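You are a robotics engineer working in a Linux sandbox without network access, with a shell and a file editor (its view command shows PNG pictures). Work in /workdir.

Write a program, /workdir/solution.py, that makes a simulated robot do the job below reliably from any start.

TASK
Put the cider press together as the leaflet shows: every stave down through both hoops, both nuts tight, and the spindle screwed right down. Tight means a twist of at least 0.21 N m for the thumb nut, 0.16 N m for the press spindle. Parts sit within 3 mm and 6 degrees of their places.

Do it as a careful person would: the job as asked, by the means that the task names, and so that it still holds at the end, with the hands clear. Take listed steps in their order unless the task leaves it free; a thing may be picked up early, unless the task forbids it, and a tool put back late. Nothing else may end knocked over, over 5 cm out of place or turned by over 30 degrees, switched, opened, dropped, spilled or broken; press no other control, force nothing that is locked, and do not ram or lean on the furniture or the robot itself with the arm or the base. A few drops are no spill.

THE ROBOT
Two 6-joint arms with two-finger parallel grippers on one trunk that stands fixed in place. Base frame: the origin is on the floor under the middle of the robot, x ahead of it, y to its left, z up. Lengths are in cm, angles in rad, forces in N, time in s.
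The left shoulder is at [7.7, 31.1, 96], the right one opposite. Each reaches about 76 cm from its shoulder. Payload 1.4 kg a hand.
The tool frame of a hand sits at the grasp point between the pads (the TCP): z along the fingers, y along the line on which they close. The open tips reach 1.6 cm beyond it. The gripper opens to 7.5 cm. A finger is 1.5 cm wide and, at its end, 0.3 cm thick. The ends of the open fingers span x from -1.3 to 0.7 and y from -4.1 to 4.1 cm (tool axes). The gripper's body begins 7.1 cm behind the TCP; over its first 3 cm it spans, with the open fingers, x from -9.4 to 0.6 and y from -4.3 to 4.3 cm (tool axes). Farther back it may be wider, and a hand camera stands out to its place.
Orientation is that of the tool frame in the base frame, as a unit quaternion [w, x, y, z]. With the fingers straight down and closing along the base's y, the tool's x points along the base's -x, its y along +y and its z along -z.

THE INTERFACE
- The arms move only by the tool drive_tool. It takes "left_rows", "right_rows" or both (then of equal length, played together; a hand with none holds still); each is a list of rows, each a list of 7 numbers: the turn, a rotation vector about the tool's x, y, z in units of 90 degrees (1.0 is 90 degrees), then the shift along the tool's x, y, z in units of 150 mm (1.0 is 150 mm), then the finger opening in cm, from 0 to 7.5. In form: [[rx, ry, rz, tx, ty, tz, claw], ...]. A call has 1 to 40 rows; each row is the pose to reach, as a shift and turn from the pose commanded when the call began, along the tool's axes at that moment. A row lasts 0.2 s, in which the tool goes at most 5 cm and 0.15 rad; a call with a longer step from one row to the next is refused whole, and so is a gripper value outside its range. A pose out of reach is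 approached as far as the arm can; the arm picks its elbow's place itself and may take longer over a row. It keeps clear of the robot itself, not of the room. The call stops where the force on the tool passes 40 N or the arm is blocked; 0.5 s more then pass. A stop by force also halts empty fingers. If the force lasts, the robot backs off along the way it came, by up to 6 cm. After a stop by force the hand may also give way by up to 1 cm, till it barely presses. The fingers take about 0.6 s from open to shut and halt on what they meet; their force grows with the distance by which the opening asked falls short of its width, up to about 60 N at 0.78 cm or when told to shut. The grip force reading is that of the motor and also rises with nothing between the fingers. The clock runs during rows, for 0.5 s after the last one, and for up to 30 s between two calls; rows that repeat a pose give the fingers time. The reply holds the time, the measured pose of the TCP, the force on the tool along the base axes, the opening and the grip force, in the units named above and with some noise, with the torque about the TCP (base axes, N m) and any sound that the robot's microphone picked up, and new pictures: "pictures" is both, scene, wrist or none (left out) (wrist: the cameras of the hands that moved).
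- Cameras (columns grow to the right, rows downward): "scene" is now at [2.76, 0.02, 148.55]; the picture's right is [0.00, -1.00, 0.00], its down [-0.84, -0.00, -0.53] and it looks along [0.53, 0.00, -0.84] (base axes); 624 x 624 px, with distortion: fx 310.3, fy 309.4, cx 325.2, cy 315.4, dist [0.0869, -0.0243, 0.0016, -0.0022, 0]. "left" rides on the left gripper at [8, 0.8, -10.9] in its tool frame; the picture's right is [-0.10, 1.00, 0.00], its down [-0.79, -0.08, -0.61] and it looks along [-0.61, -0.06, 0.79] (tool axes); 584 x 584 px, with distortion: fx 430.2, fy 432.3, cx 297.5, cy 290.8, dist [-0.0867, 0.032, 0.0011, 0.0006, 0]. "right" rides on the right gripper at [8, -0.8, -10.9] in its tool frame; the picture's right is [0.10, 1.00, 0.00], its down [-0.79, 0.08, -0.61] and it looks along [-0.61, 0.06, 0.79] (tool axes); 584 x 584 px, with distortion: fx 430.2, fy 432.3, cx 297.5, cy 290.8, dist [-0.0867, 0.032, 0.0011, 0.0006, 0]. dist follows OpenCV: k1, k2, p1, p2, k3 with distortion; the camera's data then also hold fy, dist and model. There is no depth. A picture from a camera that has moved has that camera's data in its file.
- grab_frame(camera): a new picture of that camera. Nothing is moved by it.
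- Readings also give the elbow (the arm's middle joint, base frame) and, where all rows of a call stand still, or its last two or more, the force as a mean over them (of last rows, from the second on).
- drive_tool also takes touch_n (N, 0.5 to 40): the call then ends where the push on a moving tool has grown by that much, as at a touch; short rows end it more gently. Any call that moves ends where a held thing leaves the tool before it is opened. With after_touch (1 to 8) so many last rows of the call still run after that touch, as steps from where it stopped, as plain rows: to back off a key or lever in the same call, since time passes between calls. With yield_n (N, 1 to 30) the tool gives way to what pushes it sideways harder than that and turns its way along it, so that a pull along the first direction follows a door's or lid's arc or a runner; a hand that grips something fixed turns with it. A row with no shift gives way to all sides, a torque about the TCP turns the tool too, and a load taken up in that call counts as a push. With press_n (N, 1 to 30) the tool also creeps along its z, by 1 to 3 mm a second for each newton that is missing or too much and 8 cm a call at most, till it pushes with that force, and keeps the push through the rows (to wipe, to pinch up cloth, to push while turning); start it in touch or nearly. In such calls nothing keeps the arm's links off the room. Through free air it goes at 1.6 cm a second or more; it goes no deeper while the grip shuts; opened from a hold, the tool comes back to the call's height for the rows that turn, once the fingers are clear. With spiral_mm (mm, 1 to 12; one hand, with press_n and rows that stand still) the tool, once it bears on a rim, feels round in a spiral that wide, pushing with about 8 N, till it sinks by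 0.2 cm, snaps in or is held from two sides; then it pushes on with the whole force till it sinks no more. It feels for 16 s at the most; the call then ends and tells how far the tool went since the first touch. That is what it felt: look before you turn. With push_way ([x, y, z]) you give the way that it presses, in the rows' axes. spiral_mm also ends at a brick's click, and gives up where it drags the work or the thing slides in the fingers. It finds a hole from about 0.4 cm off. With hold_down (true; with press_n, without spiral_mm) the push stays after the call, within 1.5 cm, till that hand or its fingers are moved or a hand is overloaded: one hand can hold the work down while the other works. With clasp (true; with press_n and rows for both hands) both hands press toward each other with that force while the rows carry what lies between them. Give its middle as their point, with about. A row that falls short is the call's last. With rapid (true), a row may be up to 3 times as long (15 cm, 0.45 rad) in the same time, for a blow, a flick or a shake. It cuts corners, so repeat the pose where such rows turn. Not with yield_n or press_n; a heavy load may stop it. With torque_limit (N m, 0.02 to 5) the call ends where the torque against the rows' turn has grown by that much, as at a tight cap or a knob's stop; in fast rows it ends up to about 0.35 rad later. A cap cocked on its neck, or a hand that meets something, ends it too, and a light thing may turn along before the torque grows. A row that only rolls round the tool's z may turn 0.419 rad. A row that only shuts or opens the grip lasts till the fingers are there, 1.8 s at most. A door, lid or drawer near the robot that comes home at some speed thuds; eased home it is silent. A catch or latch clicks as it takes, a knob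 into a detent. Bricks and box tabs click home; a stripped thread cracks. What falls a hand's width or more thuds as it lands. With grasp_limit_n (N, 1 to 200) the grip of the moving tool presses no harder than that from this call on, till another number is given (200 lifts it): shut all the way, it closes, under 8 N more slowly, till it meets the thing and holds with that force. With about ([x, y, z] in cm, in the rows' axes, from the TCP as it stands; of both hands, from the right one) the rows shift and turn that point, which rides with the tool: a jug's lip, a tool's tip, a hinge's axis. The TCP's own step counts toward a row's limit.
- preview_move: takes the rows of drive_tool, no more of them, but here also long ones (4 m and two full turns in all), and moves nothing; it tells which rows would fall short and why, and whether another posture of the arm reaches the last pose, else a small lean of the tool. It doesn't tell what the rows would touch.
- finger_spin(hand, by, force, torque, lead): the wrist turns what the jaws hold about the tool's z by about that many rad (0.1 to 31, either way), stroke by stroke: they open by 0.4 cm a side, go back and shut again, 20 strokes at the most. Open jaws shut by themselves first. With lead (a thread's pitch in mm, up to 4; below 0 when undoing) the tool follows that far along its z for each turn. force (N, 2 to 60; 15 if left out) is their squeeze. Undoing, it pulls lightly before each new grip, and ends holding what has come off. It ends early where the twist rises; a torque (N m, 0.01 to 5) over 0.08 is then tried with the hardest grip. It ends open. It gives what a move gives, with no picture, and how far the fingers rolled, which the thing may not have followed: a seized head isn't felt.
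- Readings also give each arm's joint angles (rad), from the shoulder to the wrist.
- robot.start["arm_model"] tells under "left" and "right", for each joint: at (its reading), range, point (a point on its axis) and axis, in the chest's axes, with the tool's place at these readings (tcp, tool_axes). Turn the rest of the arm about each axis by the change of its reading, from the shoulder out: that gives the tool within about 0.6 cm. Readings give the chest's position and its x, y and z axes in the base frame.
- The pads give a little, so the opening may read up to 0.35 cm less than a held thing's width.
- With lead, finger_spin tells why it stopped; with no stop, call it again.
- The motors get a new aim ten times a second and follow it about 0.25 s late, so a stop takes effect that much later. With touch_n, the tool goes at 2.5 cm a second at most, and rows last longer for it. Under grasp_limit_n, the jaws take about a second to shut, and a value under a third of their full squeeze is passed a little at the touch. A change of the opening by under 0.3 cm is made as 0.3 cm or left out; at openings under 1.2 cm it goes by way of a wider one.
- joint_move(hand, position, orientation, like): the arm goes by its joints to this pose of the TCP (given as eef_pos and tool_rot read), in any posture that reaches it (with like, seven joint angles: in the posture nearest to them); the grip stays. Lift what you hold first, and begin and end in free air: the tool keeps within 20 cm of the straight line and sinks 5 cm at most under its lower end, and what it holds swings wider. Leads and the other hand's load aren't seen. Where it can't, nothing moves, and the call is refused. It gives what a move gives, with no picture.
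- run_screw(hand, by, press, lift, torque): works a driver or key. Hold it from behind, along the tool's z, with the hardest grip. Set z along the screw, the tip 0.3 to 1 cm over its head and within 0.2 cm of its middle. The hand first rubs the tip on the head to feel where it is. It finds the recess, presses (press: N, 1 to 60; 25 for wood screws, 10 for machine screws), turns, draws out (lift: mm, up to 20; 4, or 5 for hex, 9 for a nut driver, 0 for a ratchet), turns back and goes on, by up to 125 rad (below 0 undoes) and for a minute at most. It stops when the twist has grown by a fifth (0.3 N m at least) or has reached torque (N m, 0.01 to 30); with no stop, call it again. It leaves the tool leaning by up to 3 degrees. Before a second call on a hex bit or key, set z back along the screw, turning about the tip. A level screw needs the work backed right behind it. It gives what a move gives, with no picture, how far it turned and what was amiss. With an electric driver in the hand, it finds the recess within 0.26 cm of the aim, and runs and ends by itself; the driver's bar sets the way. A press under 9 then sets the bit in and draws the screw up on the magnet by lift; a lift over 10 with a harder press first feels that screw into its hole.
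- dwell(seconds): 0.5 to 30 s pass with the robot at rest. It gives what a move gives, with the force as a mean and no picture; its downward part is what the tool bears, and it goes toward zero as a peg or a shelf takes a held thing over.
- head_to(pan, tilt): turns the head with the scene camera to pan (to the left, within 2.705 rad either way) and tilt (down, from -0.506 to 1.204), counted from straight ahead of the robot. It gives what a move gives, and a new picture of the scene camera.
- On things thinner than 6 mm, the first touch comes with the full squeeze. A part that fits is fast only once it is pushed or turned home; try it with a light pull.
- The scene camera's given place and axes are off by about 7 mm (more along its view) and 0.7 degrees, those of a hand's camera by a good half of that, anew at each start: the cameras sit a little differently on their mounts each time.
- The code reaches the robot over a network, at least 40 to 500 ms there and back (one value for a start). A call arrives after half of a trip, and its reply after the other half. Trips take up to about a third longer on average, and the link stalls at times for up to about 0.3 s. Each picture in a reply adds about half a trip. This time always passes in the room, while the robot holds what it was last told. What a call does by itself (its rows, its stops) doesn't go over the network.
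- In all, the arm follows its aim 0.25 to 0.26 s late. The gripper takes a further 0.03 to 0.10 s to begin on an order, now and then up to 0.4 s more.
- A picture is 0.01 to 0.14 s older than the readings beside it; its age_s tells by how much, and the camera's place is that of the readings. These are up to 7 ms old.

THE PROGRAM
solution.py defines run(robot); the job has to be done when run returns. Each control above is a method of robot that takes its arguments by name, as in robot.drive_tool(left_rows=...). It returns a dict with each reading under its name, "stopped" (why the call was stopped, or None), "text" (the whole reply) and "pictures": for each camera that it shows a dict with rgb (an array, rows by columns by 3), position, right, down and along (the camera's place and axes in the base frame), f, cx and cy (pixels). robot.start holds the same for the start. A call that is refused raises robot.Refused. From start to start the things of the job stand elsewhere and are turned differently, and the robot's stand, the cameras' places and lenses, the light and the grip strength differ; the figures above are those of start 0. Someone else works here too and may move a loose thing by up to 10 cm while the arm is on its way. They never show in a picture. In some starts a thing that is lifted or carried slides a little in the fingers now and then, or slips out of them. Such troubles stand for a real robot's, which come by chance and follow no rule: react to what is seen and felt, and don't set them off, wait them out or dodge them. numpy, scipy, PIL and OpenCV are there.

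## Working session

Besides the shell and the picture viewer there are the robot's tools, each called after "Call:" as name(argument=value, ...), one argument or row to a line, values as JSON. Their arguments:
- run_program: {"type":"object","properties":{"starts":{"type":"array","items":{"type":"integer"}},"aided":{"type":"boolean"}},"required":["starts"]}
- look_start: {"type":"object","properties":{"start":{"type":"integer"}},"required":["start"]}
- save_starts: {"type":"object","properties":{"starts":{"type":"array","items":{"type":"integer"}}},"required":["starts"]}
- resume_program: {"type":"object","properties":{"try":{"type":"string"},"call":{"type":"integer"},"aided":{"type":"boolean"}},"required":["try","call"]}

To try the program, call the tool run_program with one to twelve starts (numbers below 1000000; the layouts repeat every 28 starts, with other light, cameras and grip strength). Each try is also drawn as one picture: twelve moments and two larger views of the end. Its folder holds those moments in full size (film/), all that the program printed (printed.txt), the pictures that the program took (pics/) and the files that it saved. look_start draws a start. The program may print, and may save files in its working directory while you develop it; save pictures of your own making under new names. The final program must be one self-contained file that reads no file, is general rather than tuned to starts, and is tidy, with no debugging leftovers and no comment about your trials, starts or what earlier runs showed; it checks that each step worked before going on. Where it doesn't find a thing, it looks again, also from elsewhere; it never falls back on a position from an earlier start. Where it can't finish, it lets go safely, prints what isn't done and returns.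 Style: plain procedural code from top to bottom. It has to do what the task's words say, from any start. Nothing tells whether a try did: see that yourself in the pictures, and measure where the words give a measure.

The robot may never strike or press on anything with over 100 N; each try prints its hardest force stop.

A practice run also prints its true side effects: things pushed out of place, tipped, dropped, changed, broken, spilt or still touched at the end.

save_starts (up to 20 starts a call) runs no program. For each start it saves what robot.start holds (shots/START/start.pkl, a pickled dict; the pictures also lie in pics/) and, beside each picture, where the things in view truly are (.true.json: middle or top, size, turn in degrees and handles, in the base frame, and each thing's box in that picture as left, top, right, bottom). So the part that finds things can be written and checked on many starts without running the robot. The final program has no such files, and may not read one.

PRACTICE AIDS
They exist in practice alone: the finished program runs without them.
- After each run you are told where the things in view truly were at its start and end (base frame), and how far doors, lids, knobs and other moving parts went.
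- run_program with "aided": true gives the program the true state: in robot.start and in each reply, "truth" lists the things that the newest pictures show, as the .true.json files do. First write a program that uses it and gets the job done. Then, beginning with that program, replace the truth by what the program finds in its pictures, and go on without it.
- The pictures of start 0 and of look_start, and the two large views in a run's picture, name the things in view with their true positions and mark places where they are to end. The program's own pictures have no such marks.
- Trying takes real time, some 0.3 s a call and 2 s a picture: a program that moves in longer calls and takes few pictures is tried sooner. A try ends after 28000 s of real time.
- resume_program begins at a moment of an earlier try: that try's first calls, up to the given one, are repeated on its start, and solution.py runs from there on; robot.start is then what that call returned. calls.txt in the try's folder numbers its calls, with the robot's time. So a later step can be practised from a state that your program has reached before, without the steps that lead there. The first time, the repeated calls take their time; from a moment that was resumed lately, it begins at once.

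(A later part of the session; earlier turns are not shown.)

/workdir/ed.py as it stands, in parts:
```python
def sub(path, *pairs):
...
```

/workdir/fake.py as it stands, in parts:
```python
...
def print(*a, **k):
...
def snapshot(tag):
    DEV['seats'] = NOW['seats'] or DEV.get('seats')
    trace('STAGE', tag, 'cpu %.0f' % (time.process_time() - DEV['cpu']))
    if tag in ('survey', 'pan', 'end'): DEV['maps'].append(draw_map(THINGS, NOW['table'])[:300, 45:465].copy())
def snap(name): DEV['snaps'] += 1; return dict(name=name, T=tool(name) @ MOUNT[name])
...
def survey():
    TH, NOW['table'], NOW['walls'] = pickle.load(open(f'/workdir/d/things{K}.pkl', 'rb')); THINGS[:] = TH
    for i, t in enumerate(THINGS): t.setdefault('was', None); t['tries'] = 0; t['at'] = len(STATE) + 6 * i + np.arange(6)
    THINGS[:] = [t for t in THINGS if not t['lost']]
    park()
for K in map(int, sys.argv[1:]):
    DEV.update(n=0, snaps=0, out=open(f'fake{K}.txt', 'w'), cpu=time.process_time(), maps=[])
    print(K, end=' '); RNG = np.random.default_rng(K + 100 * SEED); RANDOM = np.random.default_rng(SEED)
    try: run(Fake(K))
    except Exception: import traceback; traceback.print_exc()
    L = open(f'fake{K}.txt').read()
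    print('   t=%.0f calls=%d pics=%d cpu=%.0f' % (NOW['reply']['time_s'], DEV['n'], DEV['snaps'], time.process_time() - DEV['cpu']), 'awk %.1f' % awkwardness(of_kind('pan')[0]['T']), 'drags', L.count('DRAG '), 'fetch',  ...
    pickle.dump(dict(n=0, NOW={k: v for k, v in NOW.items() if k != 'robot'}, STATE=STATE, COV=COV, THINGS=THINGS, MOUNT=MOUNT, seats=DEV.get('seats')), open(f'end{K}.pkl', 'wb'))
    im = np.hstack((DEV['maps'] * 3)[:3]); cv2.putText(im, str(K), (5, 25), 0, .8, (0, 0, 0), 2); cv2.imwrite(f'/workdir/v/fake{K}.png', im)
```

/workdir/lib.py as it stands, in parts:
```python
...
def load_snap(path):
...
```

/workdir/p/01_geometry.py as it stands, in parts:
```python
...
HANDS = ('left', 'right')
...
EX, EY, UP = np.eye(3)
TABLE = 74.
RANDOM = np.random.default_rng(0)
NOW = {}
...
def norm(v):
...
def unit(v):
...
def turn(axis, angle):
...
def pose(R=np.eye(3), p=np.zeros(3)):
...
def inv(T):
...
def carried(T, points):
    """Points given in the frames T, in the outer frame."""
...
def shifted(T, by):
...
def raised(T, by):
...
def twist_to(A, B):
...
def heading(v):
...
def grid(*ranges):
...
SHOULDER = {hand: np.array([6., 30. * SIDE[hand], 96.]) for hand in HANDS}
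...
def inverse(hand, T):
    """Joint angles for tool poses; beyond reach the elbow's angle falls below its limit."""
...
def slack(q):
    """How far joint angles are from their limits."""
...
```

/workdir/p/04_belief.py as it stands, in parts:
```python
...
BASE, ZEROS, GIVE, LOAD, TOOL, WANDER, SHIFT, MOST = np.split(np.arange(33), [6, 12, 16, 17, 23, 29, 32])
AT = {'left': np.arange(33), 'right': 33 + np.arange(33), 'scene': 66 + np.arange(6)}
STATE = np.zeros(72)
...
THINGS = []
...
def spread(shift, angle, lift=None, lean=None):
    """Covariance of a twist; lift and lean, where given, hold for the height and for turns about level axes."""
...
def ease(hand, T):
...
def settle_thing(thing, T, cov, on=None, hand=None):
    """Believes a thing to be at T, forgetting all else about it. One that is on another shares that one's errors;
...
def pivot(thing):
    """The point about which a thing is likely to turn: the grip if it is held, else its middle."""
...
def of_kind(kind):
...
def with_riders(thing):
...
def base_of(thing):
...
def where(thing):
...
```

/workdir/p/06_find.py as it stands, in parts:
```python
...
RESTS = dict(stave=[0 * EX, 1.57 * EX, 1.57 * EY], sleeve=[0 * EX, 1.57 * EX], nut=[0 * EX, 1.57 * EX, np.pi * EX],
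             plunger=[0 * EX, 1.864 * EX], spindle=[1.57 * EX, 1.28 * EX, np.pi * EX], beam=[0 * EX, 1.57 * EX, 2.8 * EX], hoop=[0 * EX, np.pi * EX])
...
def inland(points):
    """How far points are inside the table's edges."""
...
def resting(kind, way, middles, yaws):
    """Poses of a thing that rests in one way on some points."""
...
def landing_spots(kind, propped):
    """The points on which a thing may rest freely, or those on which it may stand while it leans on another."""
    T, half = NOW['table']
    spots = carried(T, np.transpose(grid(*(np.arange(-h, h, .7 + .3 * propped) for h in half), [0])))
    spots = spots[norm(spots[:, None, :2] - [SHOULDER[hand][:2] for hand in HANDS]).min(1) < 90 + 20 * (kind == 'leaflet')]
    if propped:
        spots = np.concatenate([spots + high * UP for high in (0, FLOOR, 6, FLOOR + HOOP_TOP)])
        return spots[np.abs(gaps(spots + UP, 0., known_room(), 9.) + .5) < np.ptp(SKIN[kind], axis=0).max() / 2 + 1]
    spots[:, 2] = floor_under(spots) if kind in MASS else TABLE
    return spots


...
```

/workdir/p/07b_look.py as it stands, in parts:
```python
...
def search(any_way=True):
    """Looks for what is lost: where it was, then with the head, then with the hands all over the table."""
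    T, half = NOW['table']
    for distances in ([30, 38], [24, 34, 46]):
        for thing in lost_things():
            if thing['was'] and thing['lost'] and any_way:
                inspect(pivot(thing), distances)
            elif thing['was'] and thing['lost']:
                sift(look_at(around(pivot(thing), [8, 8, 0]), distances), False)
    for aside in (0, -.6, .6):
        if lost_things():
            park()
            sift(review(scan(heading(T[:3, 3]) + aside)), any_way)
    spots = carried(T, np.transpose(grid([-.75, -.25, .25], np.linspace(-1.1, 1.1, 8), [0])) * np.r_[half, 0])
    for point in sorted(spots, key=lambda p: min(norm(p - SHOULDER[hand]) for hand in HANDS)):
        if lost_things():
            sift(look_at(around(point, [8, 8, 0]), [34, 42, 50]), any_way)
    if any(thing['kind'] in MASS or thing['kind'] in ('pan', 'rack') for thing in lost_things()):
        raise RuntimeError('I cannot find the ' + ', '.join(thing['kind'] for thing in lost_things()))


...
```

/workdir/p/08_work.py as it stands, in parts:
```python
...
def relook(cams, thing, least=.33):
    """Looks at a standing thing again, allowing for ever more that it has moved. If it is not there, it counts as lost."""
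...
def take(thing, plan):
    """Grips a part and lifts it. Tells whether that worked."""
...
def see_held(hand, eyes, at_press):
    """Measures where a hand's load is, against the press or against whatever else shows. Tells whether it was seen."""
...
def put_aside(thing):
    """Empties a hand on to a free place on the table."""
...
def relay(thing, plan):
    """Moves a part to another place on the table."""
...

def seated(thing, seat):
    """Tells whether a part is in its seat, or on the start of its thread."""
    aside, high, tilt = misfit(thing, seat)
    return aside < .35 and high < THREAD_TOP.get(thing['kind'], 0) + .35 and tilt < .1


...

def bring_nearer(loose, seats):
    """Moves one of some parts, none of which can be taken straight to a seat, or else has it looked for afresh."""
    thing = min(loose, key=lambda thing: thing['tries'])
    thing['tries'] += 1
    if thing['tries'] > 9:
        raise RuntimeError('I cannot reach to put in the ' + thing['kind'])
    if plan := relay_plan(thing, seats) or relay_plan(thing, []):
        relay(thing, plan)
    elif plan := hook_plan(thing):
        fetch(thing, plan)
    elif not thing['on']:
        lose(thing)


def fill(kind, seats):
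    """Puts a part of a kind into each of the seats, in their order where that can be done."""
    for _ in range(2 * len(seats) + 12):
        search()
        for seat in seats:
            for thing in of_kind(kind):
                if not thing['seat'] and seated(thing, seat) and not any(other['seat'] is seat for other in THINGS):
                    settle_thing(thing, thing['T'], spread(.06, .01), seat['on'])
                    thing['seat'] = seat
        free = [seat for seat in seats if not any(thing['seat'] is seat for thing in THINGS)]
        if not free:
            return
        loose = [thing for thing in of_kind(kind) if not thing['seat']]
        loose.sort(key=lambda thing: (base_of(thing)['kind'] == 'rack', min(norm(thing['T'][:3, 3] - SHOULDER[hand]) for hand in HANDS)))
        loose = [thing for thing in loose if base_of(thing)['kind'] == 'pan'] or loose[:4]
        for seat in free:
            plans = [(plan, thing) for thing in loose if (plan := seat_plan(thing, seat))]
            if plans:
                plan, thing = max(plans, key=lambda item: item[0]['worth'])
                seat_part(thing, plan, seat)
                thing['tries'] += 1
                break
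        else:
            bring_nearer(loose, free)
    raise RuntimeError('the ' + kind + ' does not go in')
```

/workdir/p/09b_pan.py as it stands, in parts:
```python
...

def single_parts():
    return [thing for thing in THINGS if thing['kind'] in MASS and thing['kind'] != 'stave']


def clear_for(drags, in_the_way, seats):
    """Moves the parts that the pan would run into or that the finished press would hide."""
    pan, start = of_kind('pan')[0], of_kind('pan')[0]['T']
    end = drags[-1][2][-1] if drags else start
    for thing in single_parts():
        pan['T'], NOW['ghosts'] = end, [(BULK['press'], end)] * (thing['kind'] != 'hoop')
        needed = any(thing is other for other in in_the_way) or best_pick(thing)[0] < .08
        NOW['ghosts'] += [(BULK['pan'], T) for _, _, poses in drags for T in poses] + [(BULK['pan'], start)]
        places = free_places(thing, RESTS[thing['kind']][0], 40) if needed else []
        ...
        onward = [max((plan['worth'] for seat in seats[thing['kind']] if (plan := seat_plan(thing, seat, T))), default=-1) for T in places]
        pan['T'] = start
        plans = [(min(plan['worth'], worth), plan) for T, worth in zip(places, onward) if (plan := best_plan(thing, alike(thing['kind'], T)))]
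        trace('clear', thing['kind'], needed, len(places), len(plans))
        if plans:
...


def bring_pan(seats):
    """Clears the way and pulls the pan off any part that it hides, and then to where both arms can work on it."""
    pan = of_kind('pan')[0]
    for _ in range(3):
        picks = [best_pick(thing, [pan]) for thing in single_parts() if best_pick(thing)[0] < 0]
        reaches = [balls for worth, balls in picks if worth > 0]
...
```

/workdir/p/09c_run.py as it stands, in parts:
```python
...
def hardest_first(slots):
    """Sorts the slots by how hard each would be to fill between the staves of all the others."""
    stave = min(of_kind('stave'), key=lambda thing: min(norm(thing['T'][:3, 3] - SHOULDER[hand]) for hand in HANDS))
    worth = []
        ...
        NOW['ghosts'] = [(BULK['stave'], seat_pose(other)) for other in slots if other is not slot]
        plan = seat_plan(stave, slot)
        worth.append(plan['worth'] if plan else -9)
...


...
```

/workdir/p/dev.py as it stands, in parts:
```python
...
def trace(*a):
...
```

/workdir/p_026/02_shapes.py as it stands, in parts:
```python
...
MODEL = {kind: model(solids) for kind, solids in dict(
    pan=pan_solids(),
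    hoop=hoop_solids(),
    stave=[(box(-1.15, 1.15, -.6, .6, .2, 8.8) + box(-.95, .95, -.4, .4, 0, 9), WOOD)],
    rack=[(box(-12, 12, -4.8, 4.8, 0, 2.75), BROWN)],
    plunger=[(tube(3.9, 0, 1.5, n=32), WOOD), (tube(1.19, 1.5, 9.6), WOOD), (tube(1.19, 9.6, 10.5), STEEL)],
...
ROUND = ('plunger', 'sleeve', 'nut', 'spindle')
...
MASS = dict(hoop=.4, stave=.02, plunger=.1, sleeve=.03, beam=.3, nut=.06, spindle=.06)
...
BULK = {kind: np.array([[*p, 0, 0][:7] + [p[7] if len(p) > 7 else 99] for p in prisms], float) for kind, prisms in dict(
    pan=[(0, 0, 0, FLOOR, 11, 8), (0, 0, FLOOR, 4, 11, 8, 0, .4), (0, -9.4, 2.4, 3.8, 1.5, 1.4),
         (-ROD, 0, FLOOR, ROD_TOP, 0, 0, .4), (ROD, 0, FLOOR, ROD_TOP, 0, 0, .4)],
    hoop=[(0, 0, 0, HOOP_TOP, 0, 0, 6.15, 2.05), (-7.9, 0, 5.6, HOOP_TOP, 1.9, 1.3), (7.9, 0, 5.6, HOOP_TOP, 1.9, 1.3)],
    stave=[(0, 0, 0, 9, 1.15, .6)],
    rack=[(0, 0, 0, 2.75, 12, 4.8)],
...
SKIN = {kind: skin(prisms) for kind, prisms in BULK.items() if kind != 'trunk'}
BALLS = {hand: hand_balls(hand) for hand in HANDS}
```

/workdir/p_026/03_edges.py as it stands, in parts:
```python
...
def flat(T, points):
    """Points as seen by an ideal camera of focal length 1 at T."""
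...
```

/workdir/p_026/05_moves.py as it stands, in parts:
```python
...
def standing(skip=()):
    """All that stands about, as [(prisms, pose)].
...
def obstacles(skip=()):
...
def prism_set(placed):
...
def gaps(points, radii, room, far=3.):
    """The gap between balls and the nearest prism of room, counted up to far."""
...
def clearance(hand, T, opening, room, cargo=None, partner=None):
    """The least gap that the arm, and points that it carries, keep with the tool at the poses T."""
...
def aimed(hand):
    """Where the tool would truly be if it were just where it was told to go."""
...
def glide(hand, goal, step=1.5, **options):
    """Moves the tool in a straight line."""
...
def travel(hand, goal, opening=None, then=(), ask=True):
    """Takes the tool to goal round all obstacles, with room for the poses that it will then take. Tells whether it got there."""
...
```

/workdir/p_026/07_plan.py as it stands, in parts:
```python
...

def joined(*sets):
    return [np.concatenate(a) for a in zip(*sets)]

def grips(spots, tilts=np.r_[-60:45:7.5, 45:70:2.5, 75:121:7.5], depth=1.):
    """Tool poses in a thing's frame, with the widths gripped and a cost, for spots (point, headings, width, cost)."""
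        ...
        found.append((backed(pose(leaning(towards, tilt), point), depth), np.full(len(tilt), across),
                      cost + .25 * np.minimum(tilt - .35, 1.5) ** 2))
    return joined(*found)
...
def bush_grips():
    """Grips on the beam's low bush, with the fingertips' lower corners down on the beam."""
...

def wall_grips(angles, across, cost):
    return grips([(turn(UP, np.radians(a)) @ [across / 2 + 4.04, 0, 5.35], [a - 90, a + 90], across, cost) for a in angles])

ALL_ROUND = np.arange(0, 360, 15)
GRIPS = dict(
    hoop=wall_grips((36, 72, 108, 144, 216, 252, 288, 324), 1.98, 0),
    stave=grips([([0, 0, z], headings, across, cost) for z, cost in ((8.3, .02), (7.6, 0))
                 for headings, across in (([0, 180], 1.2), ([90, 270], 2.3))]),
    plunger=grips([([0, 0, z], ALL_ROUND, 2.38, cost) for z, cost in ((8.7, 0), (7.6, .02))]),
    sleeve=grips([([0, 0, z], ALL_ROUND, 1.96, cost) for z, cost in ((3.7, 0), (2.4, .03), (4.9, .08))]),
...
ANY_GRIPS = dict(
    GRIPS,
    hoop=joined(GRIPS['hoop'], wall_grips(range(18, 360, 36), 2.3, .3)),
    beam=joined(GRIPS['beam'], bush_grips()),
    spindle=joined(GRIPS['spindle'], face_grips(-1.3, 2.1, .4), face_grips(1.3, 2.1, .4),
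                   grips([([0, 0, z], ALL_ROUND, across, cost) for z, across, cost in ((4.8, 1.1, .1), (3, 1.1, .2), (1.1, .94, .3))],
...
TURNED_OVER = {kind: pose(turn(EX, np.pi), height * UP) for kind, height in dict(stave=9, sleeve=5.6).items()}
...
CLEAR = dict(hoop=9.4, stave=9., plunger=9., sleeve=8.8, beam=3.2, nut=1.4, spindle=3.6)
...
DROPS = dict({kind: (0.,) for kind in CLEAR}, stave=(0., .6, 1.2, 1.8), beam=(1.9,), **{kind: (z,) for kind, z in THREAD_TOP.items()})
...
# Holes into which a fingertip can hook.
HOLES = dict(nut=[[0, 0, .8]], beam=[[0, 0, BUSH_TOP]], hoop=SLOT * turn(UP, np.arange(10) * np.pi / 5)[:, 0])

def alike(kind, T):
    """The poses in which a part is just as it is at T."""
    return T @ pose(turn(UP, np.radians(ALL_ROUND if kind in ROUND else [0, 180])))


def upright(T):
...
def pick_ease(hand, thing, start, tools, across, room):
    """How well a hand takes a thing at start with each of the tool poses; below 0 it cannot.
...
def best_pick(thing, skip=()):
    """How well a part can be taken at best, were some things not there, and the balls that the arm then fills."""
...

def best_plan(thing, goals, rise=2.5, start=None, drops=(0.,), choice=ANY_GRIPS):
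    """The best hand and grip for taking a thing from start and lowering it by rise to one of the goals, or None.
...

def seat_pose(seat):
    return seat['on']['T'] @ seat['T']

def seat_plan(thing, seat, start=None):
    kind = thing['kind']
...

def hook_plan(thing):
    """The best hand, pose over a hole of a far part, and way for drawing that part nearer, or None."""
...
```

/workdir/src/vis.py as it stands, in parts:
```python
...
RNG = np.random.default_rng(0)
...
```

View /workdir/v/a.png

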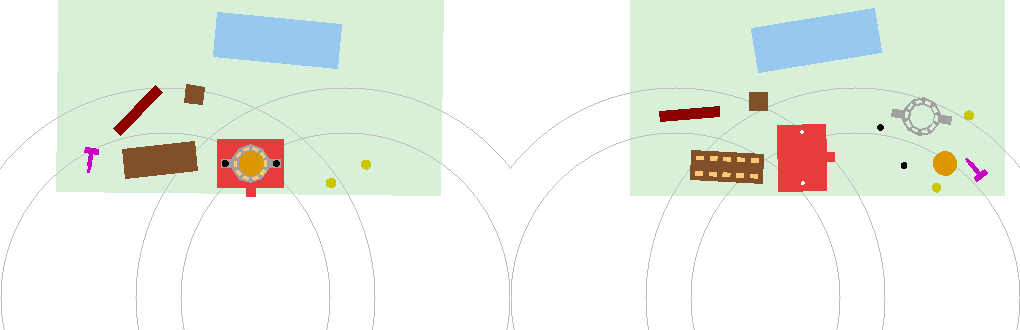

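```bash
cd /workdir; cat > /tmp/e3.py <<'EOF'
import sys; sys.path.insert(0, '/workdir')
from ed import sub
s = open('/workdir/p/07_plan.py').read()
a, b = s.index('def best_plan('), s.index('def seat_pose(')
s = s[:a] + '''def pick_options(thing, start, choice):
    """For each hand: the grips with which it can take a thing from start, their widths, and how good they are."""
    kind, options = thing['kind'], []
    grip, across, cost = choice[kind]
    if kind in TURNED_OVER and not upright(start):
        grip, across, cost = joined(choice[kind], (TURNED_OVER[kind] @ grip, across, cost))
    cost = cost + RANDOM.uniform(0, .15 * thing['tries'], len(cost)) + .1 * thing['tries']
    room = prism_set([(BULK[kind], start)] + standing([thing]))
    for hand in HANDS:
        taking = pick_ease(hand, thing, start, start @ grip, across, room)
        options += [(hand, grip[taking > 0], across[taking > 0], (taking - cost)[taking > 0])] * int((taking > 0).any())
    return options


def best_put(thing, options, goals, rise=2.5, drops=(0.,)):
    """The best of the options for taking a thing and lowering it by rise to one of the goals, or None.

    Where the hand cannot go all the way down, it may let go at the least of the heights drops that it gets to.
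    """
    room, best = obstacles([thing]), None
    for hand, grip, across, taking in options:
        g, k = grid(np.arange(len(grip)), np.arange(len(goals)))
        put = goals[k] @ grip[g]
        near = slack(inverse(hand, raised(put, rise))) > -.1
        g, k, put = g[near], k[near], put[near]
        room_left = ease(hand, np.array([put, raised(put, rise + 1.5)])).min(0) - .04
        worth = np.where(room_left > 0, taking[g] + np.minimum(room_left, .25) * 1.5, -9)
        worth[carried(put, BALLS[hand][-1:, :3])[:, 0, 2] < TABLE + BALLS[hand][-1, 3] - drops[-1]] = -9
        order = np.argsort(-worth)[:min(np.sum(worth > -9), 400)]
        for some in np.array_split(order, len(order) // 25 + 1):
            if not len(some) or best and worth[some[0]] + .2 < best['worth']:
                break
            heights = np.r_[drops, np.linspace(drops[-1], rise, 5)[1:]]
            gap = clearance(hand, raised(put[some], heights[:, None]), across[g[some]] + .7, room)
            gap = np.minimum.accumulate(gap[::-1])[::-1][:len(drops)]
            total = np.where(gap > .17, worth[some] + .25 * np.minimum(gap, .8) - .12 * np.array(drops)[:, None], -9)
            d, j = np.unravel_index(total.argmax(), total.shape)
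            if total[d, j] > (best['worth'] if best else -9):
                i = some[j]
                best = dict(worth=total[d, j], hand=hand, grip=grip[g[i]], across=across[g[i]], goal=goals[k[i]], drop=drops[d])
    return best


''' + s[b:]
a, b = s.index('def seat_plan('), s.index('def hook_plan(')
s = s[:a] + '''def seat_plan(thing, seat, start):
    kind = thing['kind']
    return best_put(thing, pick_options(thing, start, GRIPS), alike(kind, seat_pose(seat)), CLEAR[kind], DROPS[kind])


def from_arms(points):
    """The level distance of points from the nearer shoulder."""
    return norm(points[..., None, :2] - [SHOULDER[hand][:2] for hand in HANDS]).min(-1)


def free_places(thing, way, count):
    """Poses in which a part can rest on the table in one way, within reach and clear of all else; the better ones tend to come first."""
    T, half = NOW['table']
    spots = carried(T, RANDOM.uniform(-1, 1, (40000, 3)) * np.r_[half, 0])
    spots = spots[(np.abs(from_arms(spots) - 46) < 18) & (gaps(spots + UP, 0., obstacles([thing])) > 2.5)]
    poses = resting(thing['kind'], way, spots, RANDOM.uniform(0, 2 * np.pi, len(spots)))
    points = carried(poses, SKIN[thing['kind']])
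    room = np.minimum(gaps(points, 0., obstacles([thing]), 6.), inland(points)).min(1)
    worth = room - .5 * np.maximum(from_arms(spots) - 56, 0) + 2 * RANDOM.gumbel(size=len(room))
    return poses[room > 1.5][np.argsort(-worth[room > 1.5])[:count]]


def relay_plan(thing, onward, ways):
    """The best move of a part to rest on the table in one of some ways, or None.

    onward(pose) gives the plan, if any, by which the part would go on from there.
    """
    options, plans = pick_options(thing, thing['T'], ANY_GRIPS), []
    for way in ways if options else []:
        for T in free_places(thing, way, 250):
            if (plan := best_put(thing, options, alike(thing['kind'], T))) and (after := onward(T)):
                plans.append(dict(plan, worth=min(plan['worth'], after['worth'])))
            if len(plans) == 20:
                break
        if plans:
            break
    return max(plans, key=lambda plan: plan['worth'], default=None)


def raising_plan(thing, start):
    """The best way to stand a part up where it lies, or None."""
    spot = carried(start, [MODEL[thing['kind']]['middle']])[0]
    return best_put(thing, pick_options(thing, start, ANY_GRIPS), pose(turn(UP, np.radians(ALL_ROUND)), [*spot[:2], TABLE]))


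def lasso_plan(hoop, thing, start):
    """The best plan for taking the hoop frame from start and lowering it round a far part, with the way for pulling that in."""
    size, plans = np.ptp(carried(thing['T'], SKIN[thing['kind']]), axis=0), []
    for option in pick_options(hoop, start, GRIPS):
        way = 10 * unit((SHOULDER[option[0]] - pivot(thing)) * [1, 1, 0])
        centre = pivot(thing) * [1, 1, 0] + unit(way) * (3.3 - size[:2].max() / 2) + (TABLE + .3) * UP
        goals = pose(turn(UP, np.radians(np.arange(0, 360, 6))), centre)
        passed = carried(shifted(goals, np.multiply.outer([[0], [.5], [1]], way)), SKIN['hoop'])
        goals = goals[gaps(passed, 0., obstacles([hoop, thing])).min((0, 2)) > .8]
        if plan := best_put(hoop, [option], goals, size[2] + .5):
            plans.append(dict(plan, way=way, rise=size[2] + 1.5))
    return max(plans, key=lambda plan: plan['worth'], default=None)


''' + s[b:]
open('/workdir/p/07_plan.py', 'w').write(s)
sub('07_plan.py', "cost + .25 * np.minimum(tilt - .35, 1.5) ** 2", "cost + .25 * np.clip(tilt - .35, -1.5, 1.5) ** 2",
'''    stave=grips([([0, 0, z], headings, across, cost) for z, cost in ((8.3, .02), (7.6, 0))
                 for headings, across in (([0, 180], 1.2), ([90, 270], 2.3))]),
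''', '''    stave=stave_grips(((8.3, .02), (7.6, 0))),
''',
'''def wall_grips(''', '''def stave_grips(heights, tilts=TILTS):
    """Grips on a stave's faces and sides; those off its middle are for one that lies flat."""
    spots = ((0, [0, 180], 1.2, 0), (0, [90, 270], 2.3, 0), (-.35, [90], 2.3, .05), (.35, [270], 2.3, .05))
    return grips([([0, y, z], headings, across, cost + more) for z, cost in heights for y, headings, across, more in spots], tilts)


def wall_grips(''',
"def grips(spots, tilts=np.r_[-60:45:7.5, 45:70:2.5, 75:121:7.5], depth=1.):", "def grips(spots, tilts=TILTS, depth=1.):",
'''def joined(''', '''ALL_ROUND = np.arange(0, 360, 15)
TILTS = np.r_[-60:45:7.5, 45:70:2.5, 75:121:7.5]
ANY_TILTS = np.arange(-180, 180, 7.5)


def joined(''', '''ALL_ROUND = np.arange(0, 360, 15)
GRIPS''', 'GRIPS',
'''    beam=joined(GRIPS['beam'], bush_grips()),
''', '''    stave=joined(GRIPS['stave'], stave_grips(((6, .05), (4.5, .05)), ANY_TILTS)),
    beam=joined(GRIPS['beam'], bush_grips()),
    nut=joined(GRIPS['nut'], grips([([0, 0, z], ALL_ROUND, 3., .1) for z in (1.08, .65)], ANY_TILTS)),
''',
'''    """The poses in which a part is just as it is at T."""
    return T @ pose(turn(UP, np.radians(ALL_ROUND if kind in ROUND else [0, 180])))
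''', '''    """The poses in which a part is just as it is at T."""
    poses = T @ pose(turn(UP, np.radians(ALL_ROUND if kind in ROUND else [0, 180])))
    return np.concatenate([poses, poses @ TURNED_OVER[kind]]) if kind in TURNED_OVER else poses
''',
"HOLES = dict(nut=[[0, 0, .8]], beam=", "HOLES = dict(beam=")
sub('06_find.py', "spots = spots[norm(spots[:, None, :2] - [SHOULDER[hand][:2] for hand in HANDS]).min(1) < 90", "spots = spots[from_arms(spots) < 90")
sub('07b_look.py', "key=lambda p: min(norm(p - SHOULDER[hand]) for hand in HANDS))", "key=from_arms)")
sub('09c_run.py', "key=lambda thing: min(norm(thing['T'][:3, 3] - SHOULDER[hand]) for hand in HANDS))", "key=lambda thing: from_arms(pivot(thing)))",
 "seat_plan(stave, slot)", "seat_plan(stave, slot, stave['T'])")
sub('08_work.py', "min(norm(thing['T'][:3, 3] - SHOULDER[hand]) for hand in HANDS)))", "from_arms(pivot(thing))))",
 "(plan := seat_plan(thing, seat))", "(plan := seat_plan(thing, seat, thing['T']))",
'''    if plan := relay_plan(thing, seats) or relay_plan(thing, []):
        relay(thing, plan)
    elif plan := hook_plan(thing):
''', '''    ways, middle = RESTS[thing['kind']], seat_pose(seats[0])[:3, 3]
    plan = relay_plan(thing, lambda T: next(filter(None, (seat_plan(thing, seat, T) for seat in seats[:2])), None), ways)
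    if not plan and not upright(thing['T']):
        plan = relay_plan(thing, lambda T: dict(worth=9) if upright(T) else raising_plan(thing, T), ways)
    if plan := plan or relay_plan(thing, lambda T: dict(worth=.6 - .02 * norm(T[:3, 3] - middle)), ways):
        relay(thing, plan)
    elif plan := hook_plan(thing):
''',
'''def seated(thing, seat):''', '''def lasso(thing):
    """Lowers the hoop frame round a small part that is too far away to be gripped, and pulls that part nearer."""
    hoop = of_kind('hoop')[0]
    plan = lasso_plan(hoop, thing, hoop['T'])
    trace('LASSO', thing['kind'], plan and (plan['hand'], plan['worth']))
    if not plan:
        if plan := relay_plan(hoop, lambda T: lasso_plan(hoop, thing, T), [0 * EX]):
            relay(hoop, plan)
        return
    hand, planned = plan['hand'], thing['T']
    if not take(hoop, plan):
        return
    way = raised(plan['goal'], np.array([plan['rise'], 0])) @ inv(hoop['T'])
    if travel(hand, way[0], then=way) and see_held(hand, [hand], False) and relook([snap(hand)], thing):
        goal = shifted(plan['goal'], twist_to(planned, thing['T'])[:3])
        if norm(twist_to(goal, plan['goal'])) < 1 and not glide(hand, goal @ inv(hoop['T']), .5):
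            glide(hand, shifted(aimed(hand), plan['way']), .5, free=False)
            glide(hand, shifted(aimed(hand), -.15 * plan['way']), .5)
            glide(hand, raised(aimed(hand), plan['rise']), .6)
            settle_thing(thing, shifted(thing['T'], .92 * plan['way']), spread(1., .01, 0))
            relook([snap(hand)], thing)
    put_aside(hoop)


def seated(thing, seat):''')
sub('09b_pan.py', "if (plan := best_plan(thing, alike(thing['kind'], T)))]", "if (plan := best_put(thing, options, alike(thing['kind'], T)))]",
"        pan['T'] = start\n        plans", "        pan['T'] = start\n        options = pick_options(thing, thing['T'], ANY_GRIPS)\n        plans",
"def bring_pan(seats):", '''def gather():
    """Pulls in the small parts that are out of reach, while the hoop frame is still free for that."""
    for thing in of_kind('nut') + of_kind('sleeve'):
        for _ in range(4):
            if from_arms(pivot(thing)) > 66 and best_pick(thing, [other for other in THINGS if other is not thing])[0] < .12:
                try:
                    lasso(thing)
                except InterruptedError as mishap:
                    print('Looking again:', mishap)
                search()


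def bring_pan(seats):''')
sub('09c_run.py', "    bring_pan(seats)\n", "    bring_pan(seats)\n    gather()\n")
EOF
python /tmp/e3.py && ./mk.sh && echo ok; grep -n "best_plan" p/*.py *.py | cut -c1-120
cat > t44.py <<'EOF'
exec(open('lib.py').read())
seats = load_snap('/workdir/runs/026_start119/snap_sleeve.pkl'); thing = of_kind('beam')[0]; thing['tries'] = 1
for _ in range(4):
    t = time.time(); plan = relay_plan(thing, lambda T: seat_plan(thing, seats['beam'][0], T), RESTS['beam'])
    print(plan and (plan['hand'], plan['worth'], plan['goal'][:3, 3], np.degrees(heading(plan['goal'][:3, 0])), plan['across']), len(free_places(thing, 0 * EX, 9999)), time.time() - t)
seats = load_snap('/workdir/runs/026_start126/snap_pan.pkl'); hoop = of_kind('hoop')[0]; nut = max(of_kind('nut'), key=lambda t: from_arms(pivot(t)))
t = time.time(); plan = lasso_plan(hoop, nut, hoop['T']); print(plan and (plan['hand'], plan['worth'], plan['goal'][:3, 3]), time.time() - t)
plan = relay_plan(hoop, lambda T: lasso_plan(hoop, nut, T), [0 * EX]); print(plan and (plan['hand'], plan['worth'], plan['goal'][:3, 3]), time.time() - t)
EOF
OMP_NUM_THREADS=1 python t44.py
```

```text
ok
p/x1.py:29:            plan = best_plan(t, alike(k, seat_pose(seat)), CLEAR[k], drops=(0, .6, 1.2, 1.8) if k == 'stave' 
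p/x2.py:26:        plan = best_plan(t, alike('nut', seat_pose(seat)), CLEAR['nut'])
p/x5.py:10:        plan = best_plan(t, alike(kind, seat_pose(seat)), CLEAR[kind], drops=(th['start'],))
('left', np.float64(0.41653812385475697), array([63.87, 40.76, 74.00]), np.float64(-44.242038254158516), np.float64(2.4)) 2677 4.864924669265747
('left', np.float64(0.3573949695242853), array([65.84, 16.48, 74.00]), np.float64(-67.71536656403484), np.float64(2.4)) 2700 5.002251148223877
('left', np.float64(0.28403715217474423), array([62.73, 43.99, 74.00]), np.float64(-100.81372517648039), np.float64(2.4)) 2719 4.539562463760376
('left', np.float64(0.43991544200154514), array([58.30, 48.72, 74.00]), np.float64(0.8167427931570107), np.float64(2.4)) 2697 4.427212476730347
None 0.0827326774597168
None 24.618284702301025
```

```bash
cd /workdir; cat > t44.py <<'EOF'
exec(open('lib.py').read())
seats = load_snap('/workdir/runs/026_start126/snap_pan.pkl'); hoop = of_kind('hoop')[0]; thing = max(of_kind('nut'), key=lambda t: from_arms(pivot(t)))
for t in THINGS:
    if not t['on']: print(t['kind'], pivot(t), from_arms(pivot(t)))
print(STATE[AT['right']])
size = np.ptp(carried(thing['T'], SKIN[thing['kind']]), axis=0)
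for hand in ['right']:
    way = 10 * unit((SHOULDER[hand] - pivot(thing)) * [1, 1, 0])
    centre = pivot(thing) * [1, 1, 0] + unit(way) * (3.3 - size[:2].max() / 2) + (TABLE + .3) * UP
    goals = pose(turn(UP, np.radians(np.arange(0, 360, 6))), centre)
    passed = carried(shifted(goals, np.multiply.outer([[0], [.5], [1]], way)), SKIN['hoop'])
    print(gaps(passed, 0., obstacles([hoop, thing])).min(2)[:, :30])
    for name, choice in (('fit', GRIPS), ('any', ANY_GRIPS)):
        grip, across, cost = choice['hoop']
        put = goals[:, None] @ grip; e = ease(hand, put); good = e > .04
        print(name, e.max(), good.sum(), np.unique(np.round(np.degrees(np.arccos(-put[good][:, 2, 2])))))
        c = clearance(hand, put[good], 2.7, obstacles([hoop, thing])); print((c > .17).sum(), c.max())
        c = clearance(hand, put[good], 2.7, obstacles([t for t in THINGS])); print((c > .17).sum(), c.max())
print([(o[0], len(o[1])) for o in pick_options(hoop, hoop['T'], GRIPS)])
EOF
OMP_NUM_THREADS=1 python t44.py
```

```text
leaflet [91.39 -17.16 86.90] 86.35473292107413
pan [52.43 -12.73 77.29] 49.53340000208408
rack [49.31 12.70 75.35] 46.638970194349255
hoop [66.11 -52.18 77.46] 64.06626998349553
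beam [67.09 25.12 74.96] 61.287835612851175
plunger [50.50 -59.99 76.95] 53.663852671254936
block [71.21 2.03 75.69] 70.95326493309453
spindle [47.44 -71.09 76.30] 58.36295603932679
sleeve [62.52 -38.48 76.81] 57.155647074074615
sleeve [49.77 -46.33 76.80] 46.71699375439494
nut [66.50 -67.99 74.98] 71.44329482825957
nut [42.45 -57.17 74.98] 45.46401342101698
[-0.89 0.44 0.11 -0.00 -0.00 -0.00 -0.00 0.00 -0.01 0.02 0.01 -0.04 0.00 0.00 0.01 0.01 0.00 -0.04 -0.03 0.00 -0.00 -0.00 0.00 -0.00 0.00 -0.00 -0.00 0.00 0.00 0.00 0.00 0.00 -1.83]
[[3.00 3.00 3.00 3.00 3.00 3.00 3.00 3.00 3.00 3.00 3.00 3.00 3.00 3.00 3.00 3.00 3.00 3.00 3.00 3.00 3.00 3.00 3.00 3.00 3.00 3.00 3.00 3.00 3.00 3.00]
 [1.14 1.10 1.13 1.10 1.12 1.11 1.12 1.11 1.11 1.12 1.11 1.12 1.10 1.13 1.10 1.14 1.10 1.15 1.09 1.16 1.09 1.17 1.09 1.17 0.38 0.06 0.15 0.13 0.22 0.97]
 [-0.91 -0.81 -0.86 -0.86 -0.82 -0.90 -0.78 -0.94 -0.73 -0.98 -0.69 -1.02 -0.65 -1.05 -0.60 -1.08 -0.56 -1.10 -0.53 -1.09 -0.57 -1.07 -0.62 -1.04 -0.66 -1.01 -0.72 -0.97 -0.75 -0.94]]
fit 0.8136078593266036 2272 [52.00 55.00 58.00 60.00 62.00 65.00 68.00 75.00 82.00 90.00 98.00 105.00 112.00 120.00]
456 2.878067773114907
1032 3.0
any 0.8182102638299917 5112 [52.00 55.00 58.00 60.00 62.00 65.00 68.00 75.00 82.00 90.00 98.00 105.00 112.00 120.00]
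1046 2.9824424329729666
2342 3.0
[('right', 10)]
```

```bash
cd /workdir; cat > /tmp/e4.py <<'EOF'
import sys; sys.path.insert(0, '/workdir')
from ed import sub
s = open('/workdir/p/07_plan.py').read()
a, b = s.index('def lasso_plan('), s.index('def hook_plan(')
s = s[:a] + '''def lasso_plan(hoop, thing, start):
    """The best plan for taking the hoop frame from start and lowering it round a far part, with the way for pulling that in."""
    size, room, plans = np.ptp(carried(thing['T'], SKIN[thing['kind']]), axis=0), obstacles([hoop, thing]), []
    for option in pick_options(hoop, start, GRIPS):
        inward = unit((SHOULDER[option[0]] - pivot(thing)) * [1, 1, 0])
        centre = pivot(thing) * [1, 1, 0] + inward * (3.3 - size[:2].max() / 2) + (TABLE + .3) * UP
        goals = pose(turn(UP, np.radians(np.arange(0, 360, 6))), centre)
        for far, aside in zip(*grid([9, 7, 5], [0, -.4, .4])):
            way = far * turn(UP, aside) @ inward
            passed = shifted(goals, np.multiply.outer([[0], [.5], [1]], way))
            plan = best_put(hoop, [option], goals[gaps(carried(passed, SKIN['hoop']), 0., room).min((0, 2)) > .8], size[2] + .5)
            if plan and clearance(option[0], shifted(plan['goal'] @ plan['grip'], np.outer([.3, .6, 1], way)), 2., room).min() > .8:
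                plans.append(dict(plan, worth=plan['worth'] + .05 * way @ inward, way=way, rise=size[2] + 1.5))
    return max(plans, key=lambda plan: plan['worth'], default=None)


''' + s[b:]
open('/workdir/p/07_plan.py', 'w').write(s)
sub('08_work.py', "shifted(aimed(hand), -.15 * plan['way'])", "shifted(aimed(hand), -unit(plan['way']))",
"shifted(thing['T'], .92 * plan['way'])", "shifted(thing['T'], plan['way'] - .7 * unit(plan['way']))",
'''    elif plan := hook_plan(thing):
''', '''    elif blocking := [other for other in loose_parts() if best_pick(thing)[0] < 0 < min(best_pick(thing, [other])[0], best_pick(other)[0])]:
        if plan := relay_plan(blocking[0], lambda T: dict(worth=.02 * norm(T[:3, 3] - pivot(thing))), RESTS[blocking[0]['kind']]):
            relay(blocking[0], plan)
    elif plan := hook_plan(thing):
''',
'''def bring_nearer(''', '''def loose_parts():
    return [thing for thing in THINGS if thing['kind'] in MASS and not thing['seat'] and base_of(thing)['kind'] != 'rack']


def bring_nearer(''')
sub('09b_pan.py', '''def single_parts():
    return [thing for thing in THINGS if thing['kind'] in MASS and thing['kind'] != 'stave']


''', '', 'for thing in single_parts():', 'for thing in loose_parts():', 'for thing in single_parts() if', 'for thing in loose_parts() if')
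EOF
python /tmp/e4.py && ./mk.sh && echo ok
cat > t44.py <<'EOF'
exec(open('lib.py').read())
seats = load_snap('/workdir/runs/026_start126/snap_pan.pkl'); hoop = of_kind('hoop')[0]; nut = max(of_kind('nut'), key=lambda t: from_arms(pivot(t)))
t = time.time(); plan = lasso_plan(hoop, nut, hoop['T']); print(plan and (plan['hand'], plan['worth'], plan['goal'][:3, 3], plan['way']), time.time() - t)
plan = relay_plan(hoop, lambda T: lasso_plan(hoop, nut, T), [0 * EX]); print(plan and (plan['hand'], plan['worth'], plan['goal'][:3, 3]), time.time() - t)
EOF
OMP_NUM_THREADS=1 python t44.py; time ./fk.sh 14 4 7 26
```

```text
ok
None 0.42503833770751953
None 104.142418384552
4 The press is put together.    t=1189 calls=427 pics=241 cpu=87 awk 4.3 drags 4 fetch 0 relays ['plunger', 'beam', 'spindle'] minworth 0.29 drops ['1.2'] strokes ['160', '160', '160', '130'] fell [] reach 0

7 The press is put together.    t=1132 calls=423 pics=235 cpu=106 awk 7.3 drags 2 fetch 0 relays ['spindle', 'nut'] minworth 0.17 drops ['1.2'] strokes ['70', '200', '80', '120'] fell [] reach 0

14 The press is put together.    t=1266 calls=467 pics=259 cpu=258 awk 15.7 drags 4 fetch 0 relays ['plunger', 'sleeve', 'spindle', 'hoop', 'beam'] minworth 0.40 drops ['1.8', '1.2', '0.6'] strokes ['150', '160', '150', '140'] fell [] reach 0

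26 The press is put together.    t=1106 calls=407 pics=236 cpu=92 awk 2.5 drags 2 fetch 0 relays ['hoop', 'plunger', 'beam'] minworth 0.48 drops ['1.8'] strokes ['130', '200', '130', '150'] fell [] reach 0

real	4m49.515s
user	9m0.075s
sys	0m4.778s
```

```bash
cd /workdir; grep -E "LASSO|RELAY" f/fake14.txt; cat > t44.py <<'EOF'
exec(open('lib.py').read())
seats = load_snap('/workdir/runs/026_start126/snap_pan.pkl'); hoop = of_kind('hoop')[0]; thing = max(of_kind('nut'), key=lambda t: from_arms(pivot(t)))
hand = 'right'; size, room = np.ptp(carried(thing['T'], SKIN[thing['kind']]), axis=0), obstacles([hoop, thing])
inward = unit((SHOULDER[hand] - pivot(thing)) * [1, 1, 0])
centre = pivot(thing) * [1, 1, 0] + inward * (3.3 - size[:2].max() / 2) + (TABLE + .3) * UP
goals = pose(turn(UP, np.radians(np.arange(0, 360, 6))), centre)
grip, across, cost = GRIPS['hoop']; put = (goals[:, None] @ grip).reshape(-1, 4, 4); put = put[ease(hand, put) > .04]; put = put[clearance(hand, put, 2.7, room) > .17]
print(len(put))
for far, aside in zip(*grid([9, 7, 5], [0, -.4, .4, -.8, .8])):
    way = far * turn(UP, aside) @ inward
    passed = shifted(goals, np.multiply.outer([[0], [.5], [1]], way))
    c = clearance(hand, shifted(put, np.multiply.outer([[.3], [.6], [1]], way)), 2., room).min(0)
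    print(far, aside, (gaps(carried(passed, SKIN['hoop']), 0., room).min((0, 2)) > .8).sum(), (c > .8).sum())
for o in pick_options(hoop, hoop['T'], GRIPS):
    print(o[0], np.degrees(np.arccos(-o[1][:, 2, 2])), o[3]); print(best_put(hoop, [o], goals, 2.1))
EOF
OMP_NUM_THREADS=1 python t44.py
```

```text
[2 6] RELAY plunger right 0.92 [47.78 -33.58 74.00] [53.44 -57.41 74.00]
[11 26] RELAY sleeve right 0.92 [63.72 -38.22 74.01] [44.57 -47.42 74.00]
[65 156] RELAY spindle right 0.15 [73.16 -0.49 76.30] [49.91 -28.61 76.29]
[75 184] LASSO nut None
[75 184] RELAY hoop right 0.72 [67.36 -51.83 73.97] [65.72 -49.36 74.00]
[84 203] LASSO nut (right 0.72)
[292 767] RELAY beam left 0.42 [67.97 25.43 73.99] [63.67 30.06 74.00]
456
9 0.0 0 8
9 -0.4 0 40
9 0.4 0 24
9 -0.8 60 56
9 0.8 0 48
7 0.0 0 48
7 -0.4 0 40
7 0.4 0 56
7 -0.8 60 64
7 0.8 0 56
5 0.0 50 168
5 -0.4 60 136
5 0.4 52 128
5 -0.8 60 160
5 0.8 60 88
right [50.00 52.50 45.00 47.50 50.00 52.50 50.00 52.50 37.50 45.00] [0.04 0.19 0.26 0.25 0.23 0.20 0.04 0.13 0.13 0.28]
None
```

```bash
cd /workdir; cat > /tmp/e5.py <<'EOF'
import sys; sys.path.insert(0, '/workdir')
from ed import sub
sub('07_plan.py', 'grid([9, 7, 5], [0, -.4, .4])', 'grid([9, 6], [0, -.35, .35, -.7, .7])')
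sub('09c_run.py', "    bring_pan(seats)\n    gather()\n", "    gather()\n    bring_pan(seats)\n")
EOF
python /tmp/e5.py; cat > /tmp/e6.py <<'EOF'
s = open('/workdir/fake.py').read()
s = s.replace("    THINGS[:] = [t for t in THINGS if not t['lost']]\n", """    THINGS[:] = [t for t in THINGS if not t['lost']]
    if SEED:
        for h in HANDS:
            z = RNG.normal(0, [.055, .03, .04]); STATE[AT[h][ZEROS[3:]]] = z; STATE[AT[h][SHIFT]] += np.array([[24.6, 0, 0], [0, 9, -5], [-3.2, 0, 0]]) @ z + RNG.normal(0, .3, 3)
        for t in THINGS:
            if not t['on']:
                d = RNG.normal(0, .15, 3) * [1, 1, 0]
                for r in with_riders(t): r['T'] = shifted(r['T'], d)
    T, (deep, wide) = NOW['table']; sh = carried(inv(T), list(SHOULDER.values()))[:, 1]
    NOW['walls'] = [(np.array([[x, y, -TABLE, 100, a, b, 0, 99] for x, y, a, b in [(deep + 15, 0, 10, 150)] + [(0, s * max(wide + 15, (s * sh).max() + 55), 150, 10) for s in (-1, 1)]]), T)]
""")
s = s.replace("    if tag in ('survey', 'pan', 'end')", "    if tag == os.environ.get('UNTIL'): raise RuntimeError('until')\n    if tag in ('survey', 'pan', 'end')")
s = s.replace("open(f'fake{K}.txt', 'w')", "open(f'fake{K}_{SEED}.txt', 'w')").replace("open(f'fake{K}.txt')", "open(f'fake{K}_{SEED}.txt')").replace("f'end{K}.pkl'", "f'end{K}_{SEED}.pkl'").replace("print(K, end=' ')", "print(K, SEED, end=' ')")
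s = s.replace("'fetch', L.count('FETCH')", "'fetch', L.count('FETCH'), 'lasso', L.count('LASSO')")
open('/workdir/fake.py', 'w').write(s)
EOF
python /tmp/e6.py; cat > fk.sh <<'EOF'
#!/bin/bash
# fk.sh layout[:seed]... : fake on two cores
cd /workdir; export OMP_NUM_THREADS=1
printf '%s\n' "$@" | xargs -P 2 -I{} bash -c 'a={}; k=${a%%:*}; [[ $a == *:* ]] && export SEED=${a##*:}; timeout 1500 python fake.py $k > /tmp/fk_$a.txt 2>&1; cat /tmp/fk_$a.txt | tr -d "\n\x27" | sed "s/The press is put together./OK/; s/fell \[\] //; s/reach 0//; s/fetch 0 //; s/lasso 0 //" | cut -c1-300; echo' | grep .
EOF
time UNTIL=pan ./fk.sh 14:1 14:2 14:3 14:4 4:1 4:2; grep -h -E "LASSO|RELAY" f/fake14_[1-4].txt f/fake4_[12].txt | cut -c1-90
```

```text
Still running in the background as job /tmp/bash_jobs.1000/37b48b568407 (pid 9371).
```

```bash
cd /tmp/bash_jobs.1000/37b48b568407; cat rc stdout stderr 2>/dev/null; cd /workdir; grep -H -E "LASSO|RELAY|STAGE" f/fake14_[1-4].txt f/fake4_[12].txt 2>/dev/null | cut -c1-110
```

```text
0
14  Stopped: until    t=19 calls=81 pics=31 cpu=88 awk 14.5 drags 4 lasso 1 relays ['plunger', 'spindle'] minworth 9.00 drops [] strokes [] 
14 3 Stopped: until    t=0 calls=80 pics=31 cpu=113 awk 15.3 drags 3 lasso 1 relays ['plunger', 'sleeve', 'spindle'] minworth 9.00 drops [] strokes [] 
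14 1 Stopped: until    t=194 calls=5 pics=8 cpu=59 awk 13.3 drags 4 lasso 4 relays ['plunger', 'sleeve', 'spindle'] minworth 9.00 drops [] strokes [] 
4 1 Stopped: until    t=11 calls=46 pics=16 cpu=61 awk 6.3 drags 3 relays ['plunger'] minworth 9.00 drops [] strokes [] 
14 4 Stopped: until    t=04 calls=80 pics=8 cpu=545 awk 13.3 drags 5 lasso 4 relays ['plunger', 'spindle'] minworth 9.00 drops [] strokes [] 
4  Stopped: until    t=95 calls=35 pics=1 cpu=449 awk 6.4 drags  lasso 4 relays ['plunger'] minworth 9.00 drops [] strokes [] 
[2 6] LASSO nut None
[2 6] LASSO nut None
[2 6] LASSO nut None
[2 6] LASSO nut None
[2 6] RELAY plunger right 0.92 [47.82 -33.70 74.00] [47.19 -65.05 74.00]
[11 26] RELAY sleeve right 0.92 [63.80 -38.20 74.01] [52.86 -53.58 74.00]
[64 160] RELAY spindle right 0.06 [73.01 -0.30 76.30] [54.21 -28.81 76.29]
[2 6] LASSO nut (right 1.21)
[16 42] RELAY plunger right 0.92 [47.91 -33.46 74.00] [46.35 -67.89 74.00]
[49 128] RELAY spindle right 0.11 [73.10 -0.38 76.30] [48.79 -42.63 76.29]
[2 6] LASSO nut (right 1.12)
[16 42] RELAY plunger right 0.92 [47.89 -33.80 74.00] [44.73 -42.13 74.00]
[25 60] RELAY sleeve right 0.92 [63.65 -38.22 74.01] [51.62 -41.89 74.00]
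[69 174] RELAY spindle right 0.15 [73.21 -0.51 76.30] [60.10 -41.69 76.29]
[2 6] LASSO nut None
[2 6] LASSO nut None
[2 6] LASSO nut None
[2 6] LASSO nut None
[2 6] RELAY plunger right 0.92 [47.75 -33.68 74.00] [46.13 -40.38 74.00]
[69 170] RELAY spindle right 0.02 [73.15 -0.55 76.30] [54.24 -60.87 76.29]
[2 7] RELAY plunger right 0.92 [43.83 -11.39 74.00] [51.89 -54.46 74.00]
[2 7] LASSO sleeve None
[2 7] LASSO sleeve None
[2 7] LASSO sleeve None
[2 7] LASSO sleeve None
[2 7] RELAY plunger left 0.92 [43.72 -11.01 74.00] [54.74 54.90 74.00]

real	18m20.959s
user	30m34.876s
sys	0m4.644s
f/fake14_1.txt:[2 6] STAGE survey cpu 0
f/fake14_1.txt:[2 6] LASSO nut None
f/fake14_1.txt:[2 6] LASSO nut None
f/fake14_1.txt:[2 6] LASSO nut None
f/fake14_1.txt:[2 6] LASSO nut None
f/fake14_1.txt:[2 6] RELAY plunger right 0.92 [47.82 -33.70 74.00] [47.19 -65.05 74.00]
f/fake14_1.txt:[11 26] RELAY sleeve right 0.92 [63.80 -38.20 74.01] [52.86 -53.58 74.00]
f/fake14_1.txt:[64 160] RELAY spindle right 0.06 [73.01 -0.30 76.30] [54.21 -28.81 76.29]
f/fake14_1.txt:[73 184] STAGE pan cpu 579
f/fake14_1.txt:[75 194] STAGE end cpu 579
f/fake14_2.txt:[2 6] STAGE survey cpu 0
f/fake14_2.txt:[2 6] LASSO nut (right 1.21)
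f/fake14_2.txt:[16 42] RELAY plunger right 0.92 [47.91 -33.46 74.00] [46.35 -67.89 74.00]
f/fake14_2.txt:[49 128] RELAY spindle right 0.11 [73.10 -0.38 76.30] [48.79 -42.63 76.29]
f/fake14_2.txt:[80 215] STAGE pan cpu 88
f/fake14_2.txt:[81 219] STAGE end cpu 88
f/fake14_3.txt:[2 6] STAGE survey cpu 0
f/fake14_3.txt:[2 6] LASSO nut (right 1.12)
f/fake14_3.txt:[16 42] RELAY plunger right 0.92 [47.89 -33.80 74.00] [44.73 -42.13 74.00]
f/fake14_3.txt:[25 60] RELAY sleeve right 0.92 [63.65 -38.22 74.01] [51.62 -41.89 74.00]
f/fake14_3.txt:[69 174] RELAY spindle right 0.15 [73.21 -0.51 76.30] [60.10 -41.69 76.29]
f/fake14_3.txt:[78 198] STAGE pan cpu 113
f/fake14_3.txt:[80 207] STAGE end cpu 113
f/fake14_4.txt:[2 6] STAGE survey cpu 0
f/fake14_4.txt:[2 6] LASSO nut None
f/fake14_4.txt:[2 6] LASSO nut None
f/fake14_4.txt:[2 6] LASSO nut None
f/fake14_4.txt:[2 6] LASSO nut None
f/fake14_4.txt:[2 6] RELAY plunger right 0.92 [47.75 -33.68 74.00] [46.13 -40.38 74.00]
f/fake14_4.txt:[69 170] RELAY spindle right 0.02 [73.15 -0.55 76.30] [54.24 -60.87 76.29]
f/fake14_4.txt:[78 196] STAGE pan cpu 545
f/fake14_4.txt:[80 204] STAGE end cpu 545
f/fake4_1.txt:[2 7] STAGE survey cpu 0
f/fake4_1.txt:[2 7] RELAY plunger right 0.92 [43.83 -11.39 74.00] [51.89 -54.46 74.00]
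f/fake4_1.txt:[44 103] STAGE pan cpu 61
f/fake4_1.txt:[46 112] STAGE end cpu 61
f/fake4_2.txt:[2 7] STAGE survey cpu 0
f/fake4_2.txt:[2 7] LASSO sleeve None
f/fake4_2.txt:[2 7] LASSO sleeve None
f/fake4_2.txt:[2 7] LASSO sleeve None
f/fake4_2.txt:[2 7] LASSO sleeve None
f/fake4_2.txt:[2 7] RELAY plunger left 0.92 [43.72 -11.01 74.00] [54.74 54.90 74.00]
f/fake4_2.txt:[34 91] STAGE pan cpu 449
f/fake4_2.txt:[35 95] STAGE end cpu 449
```

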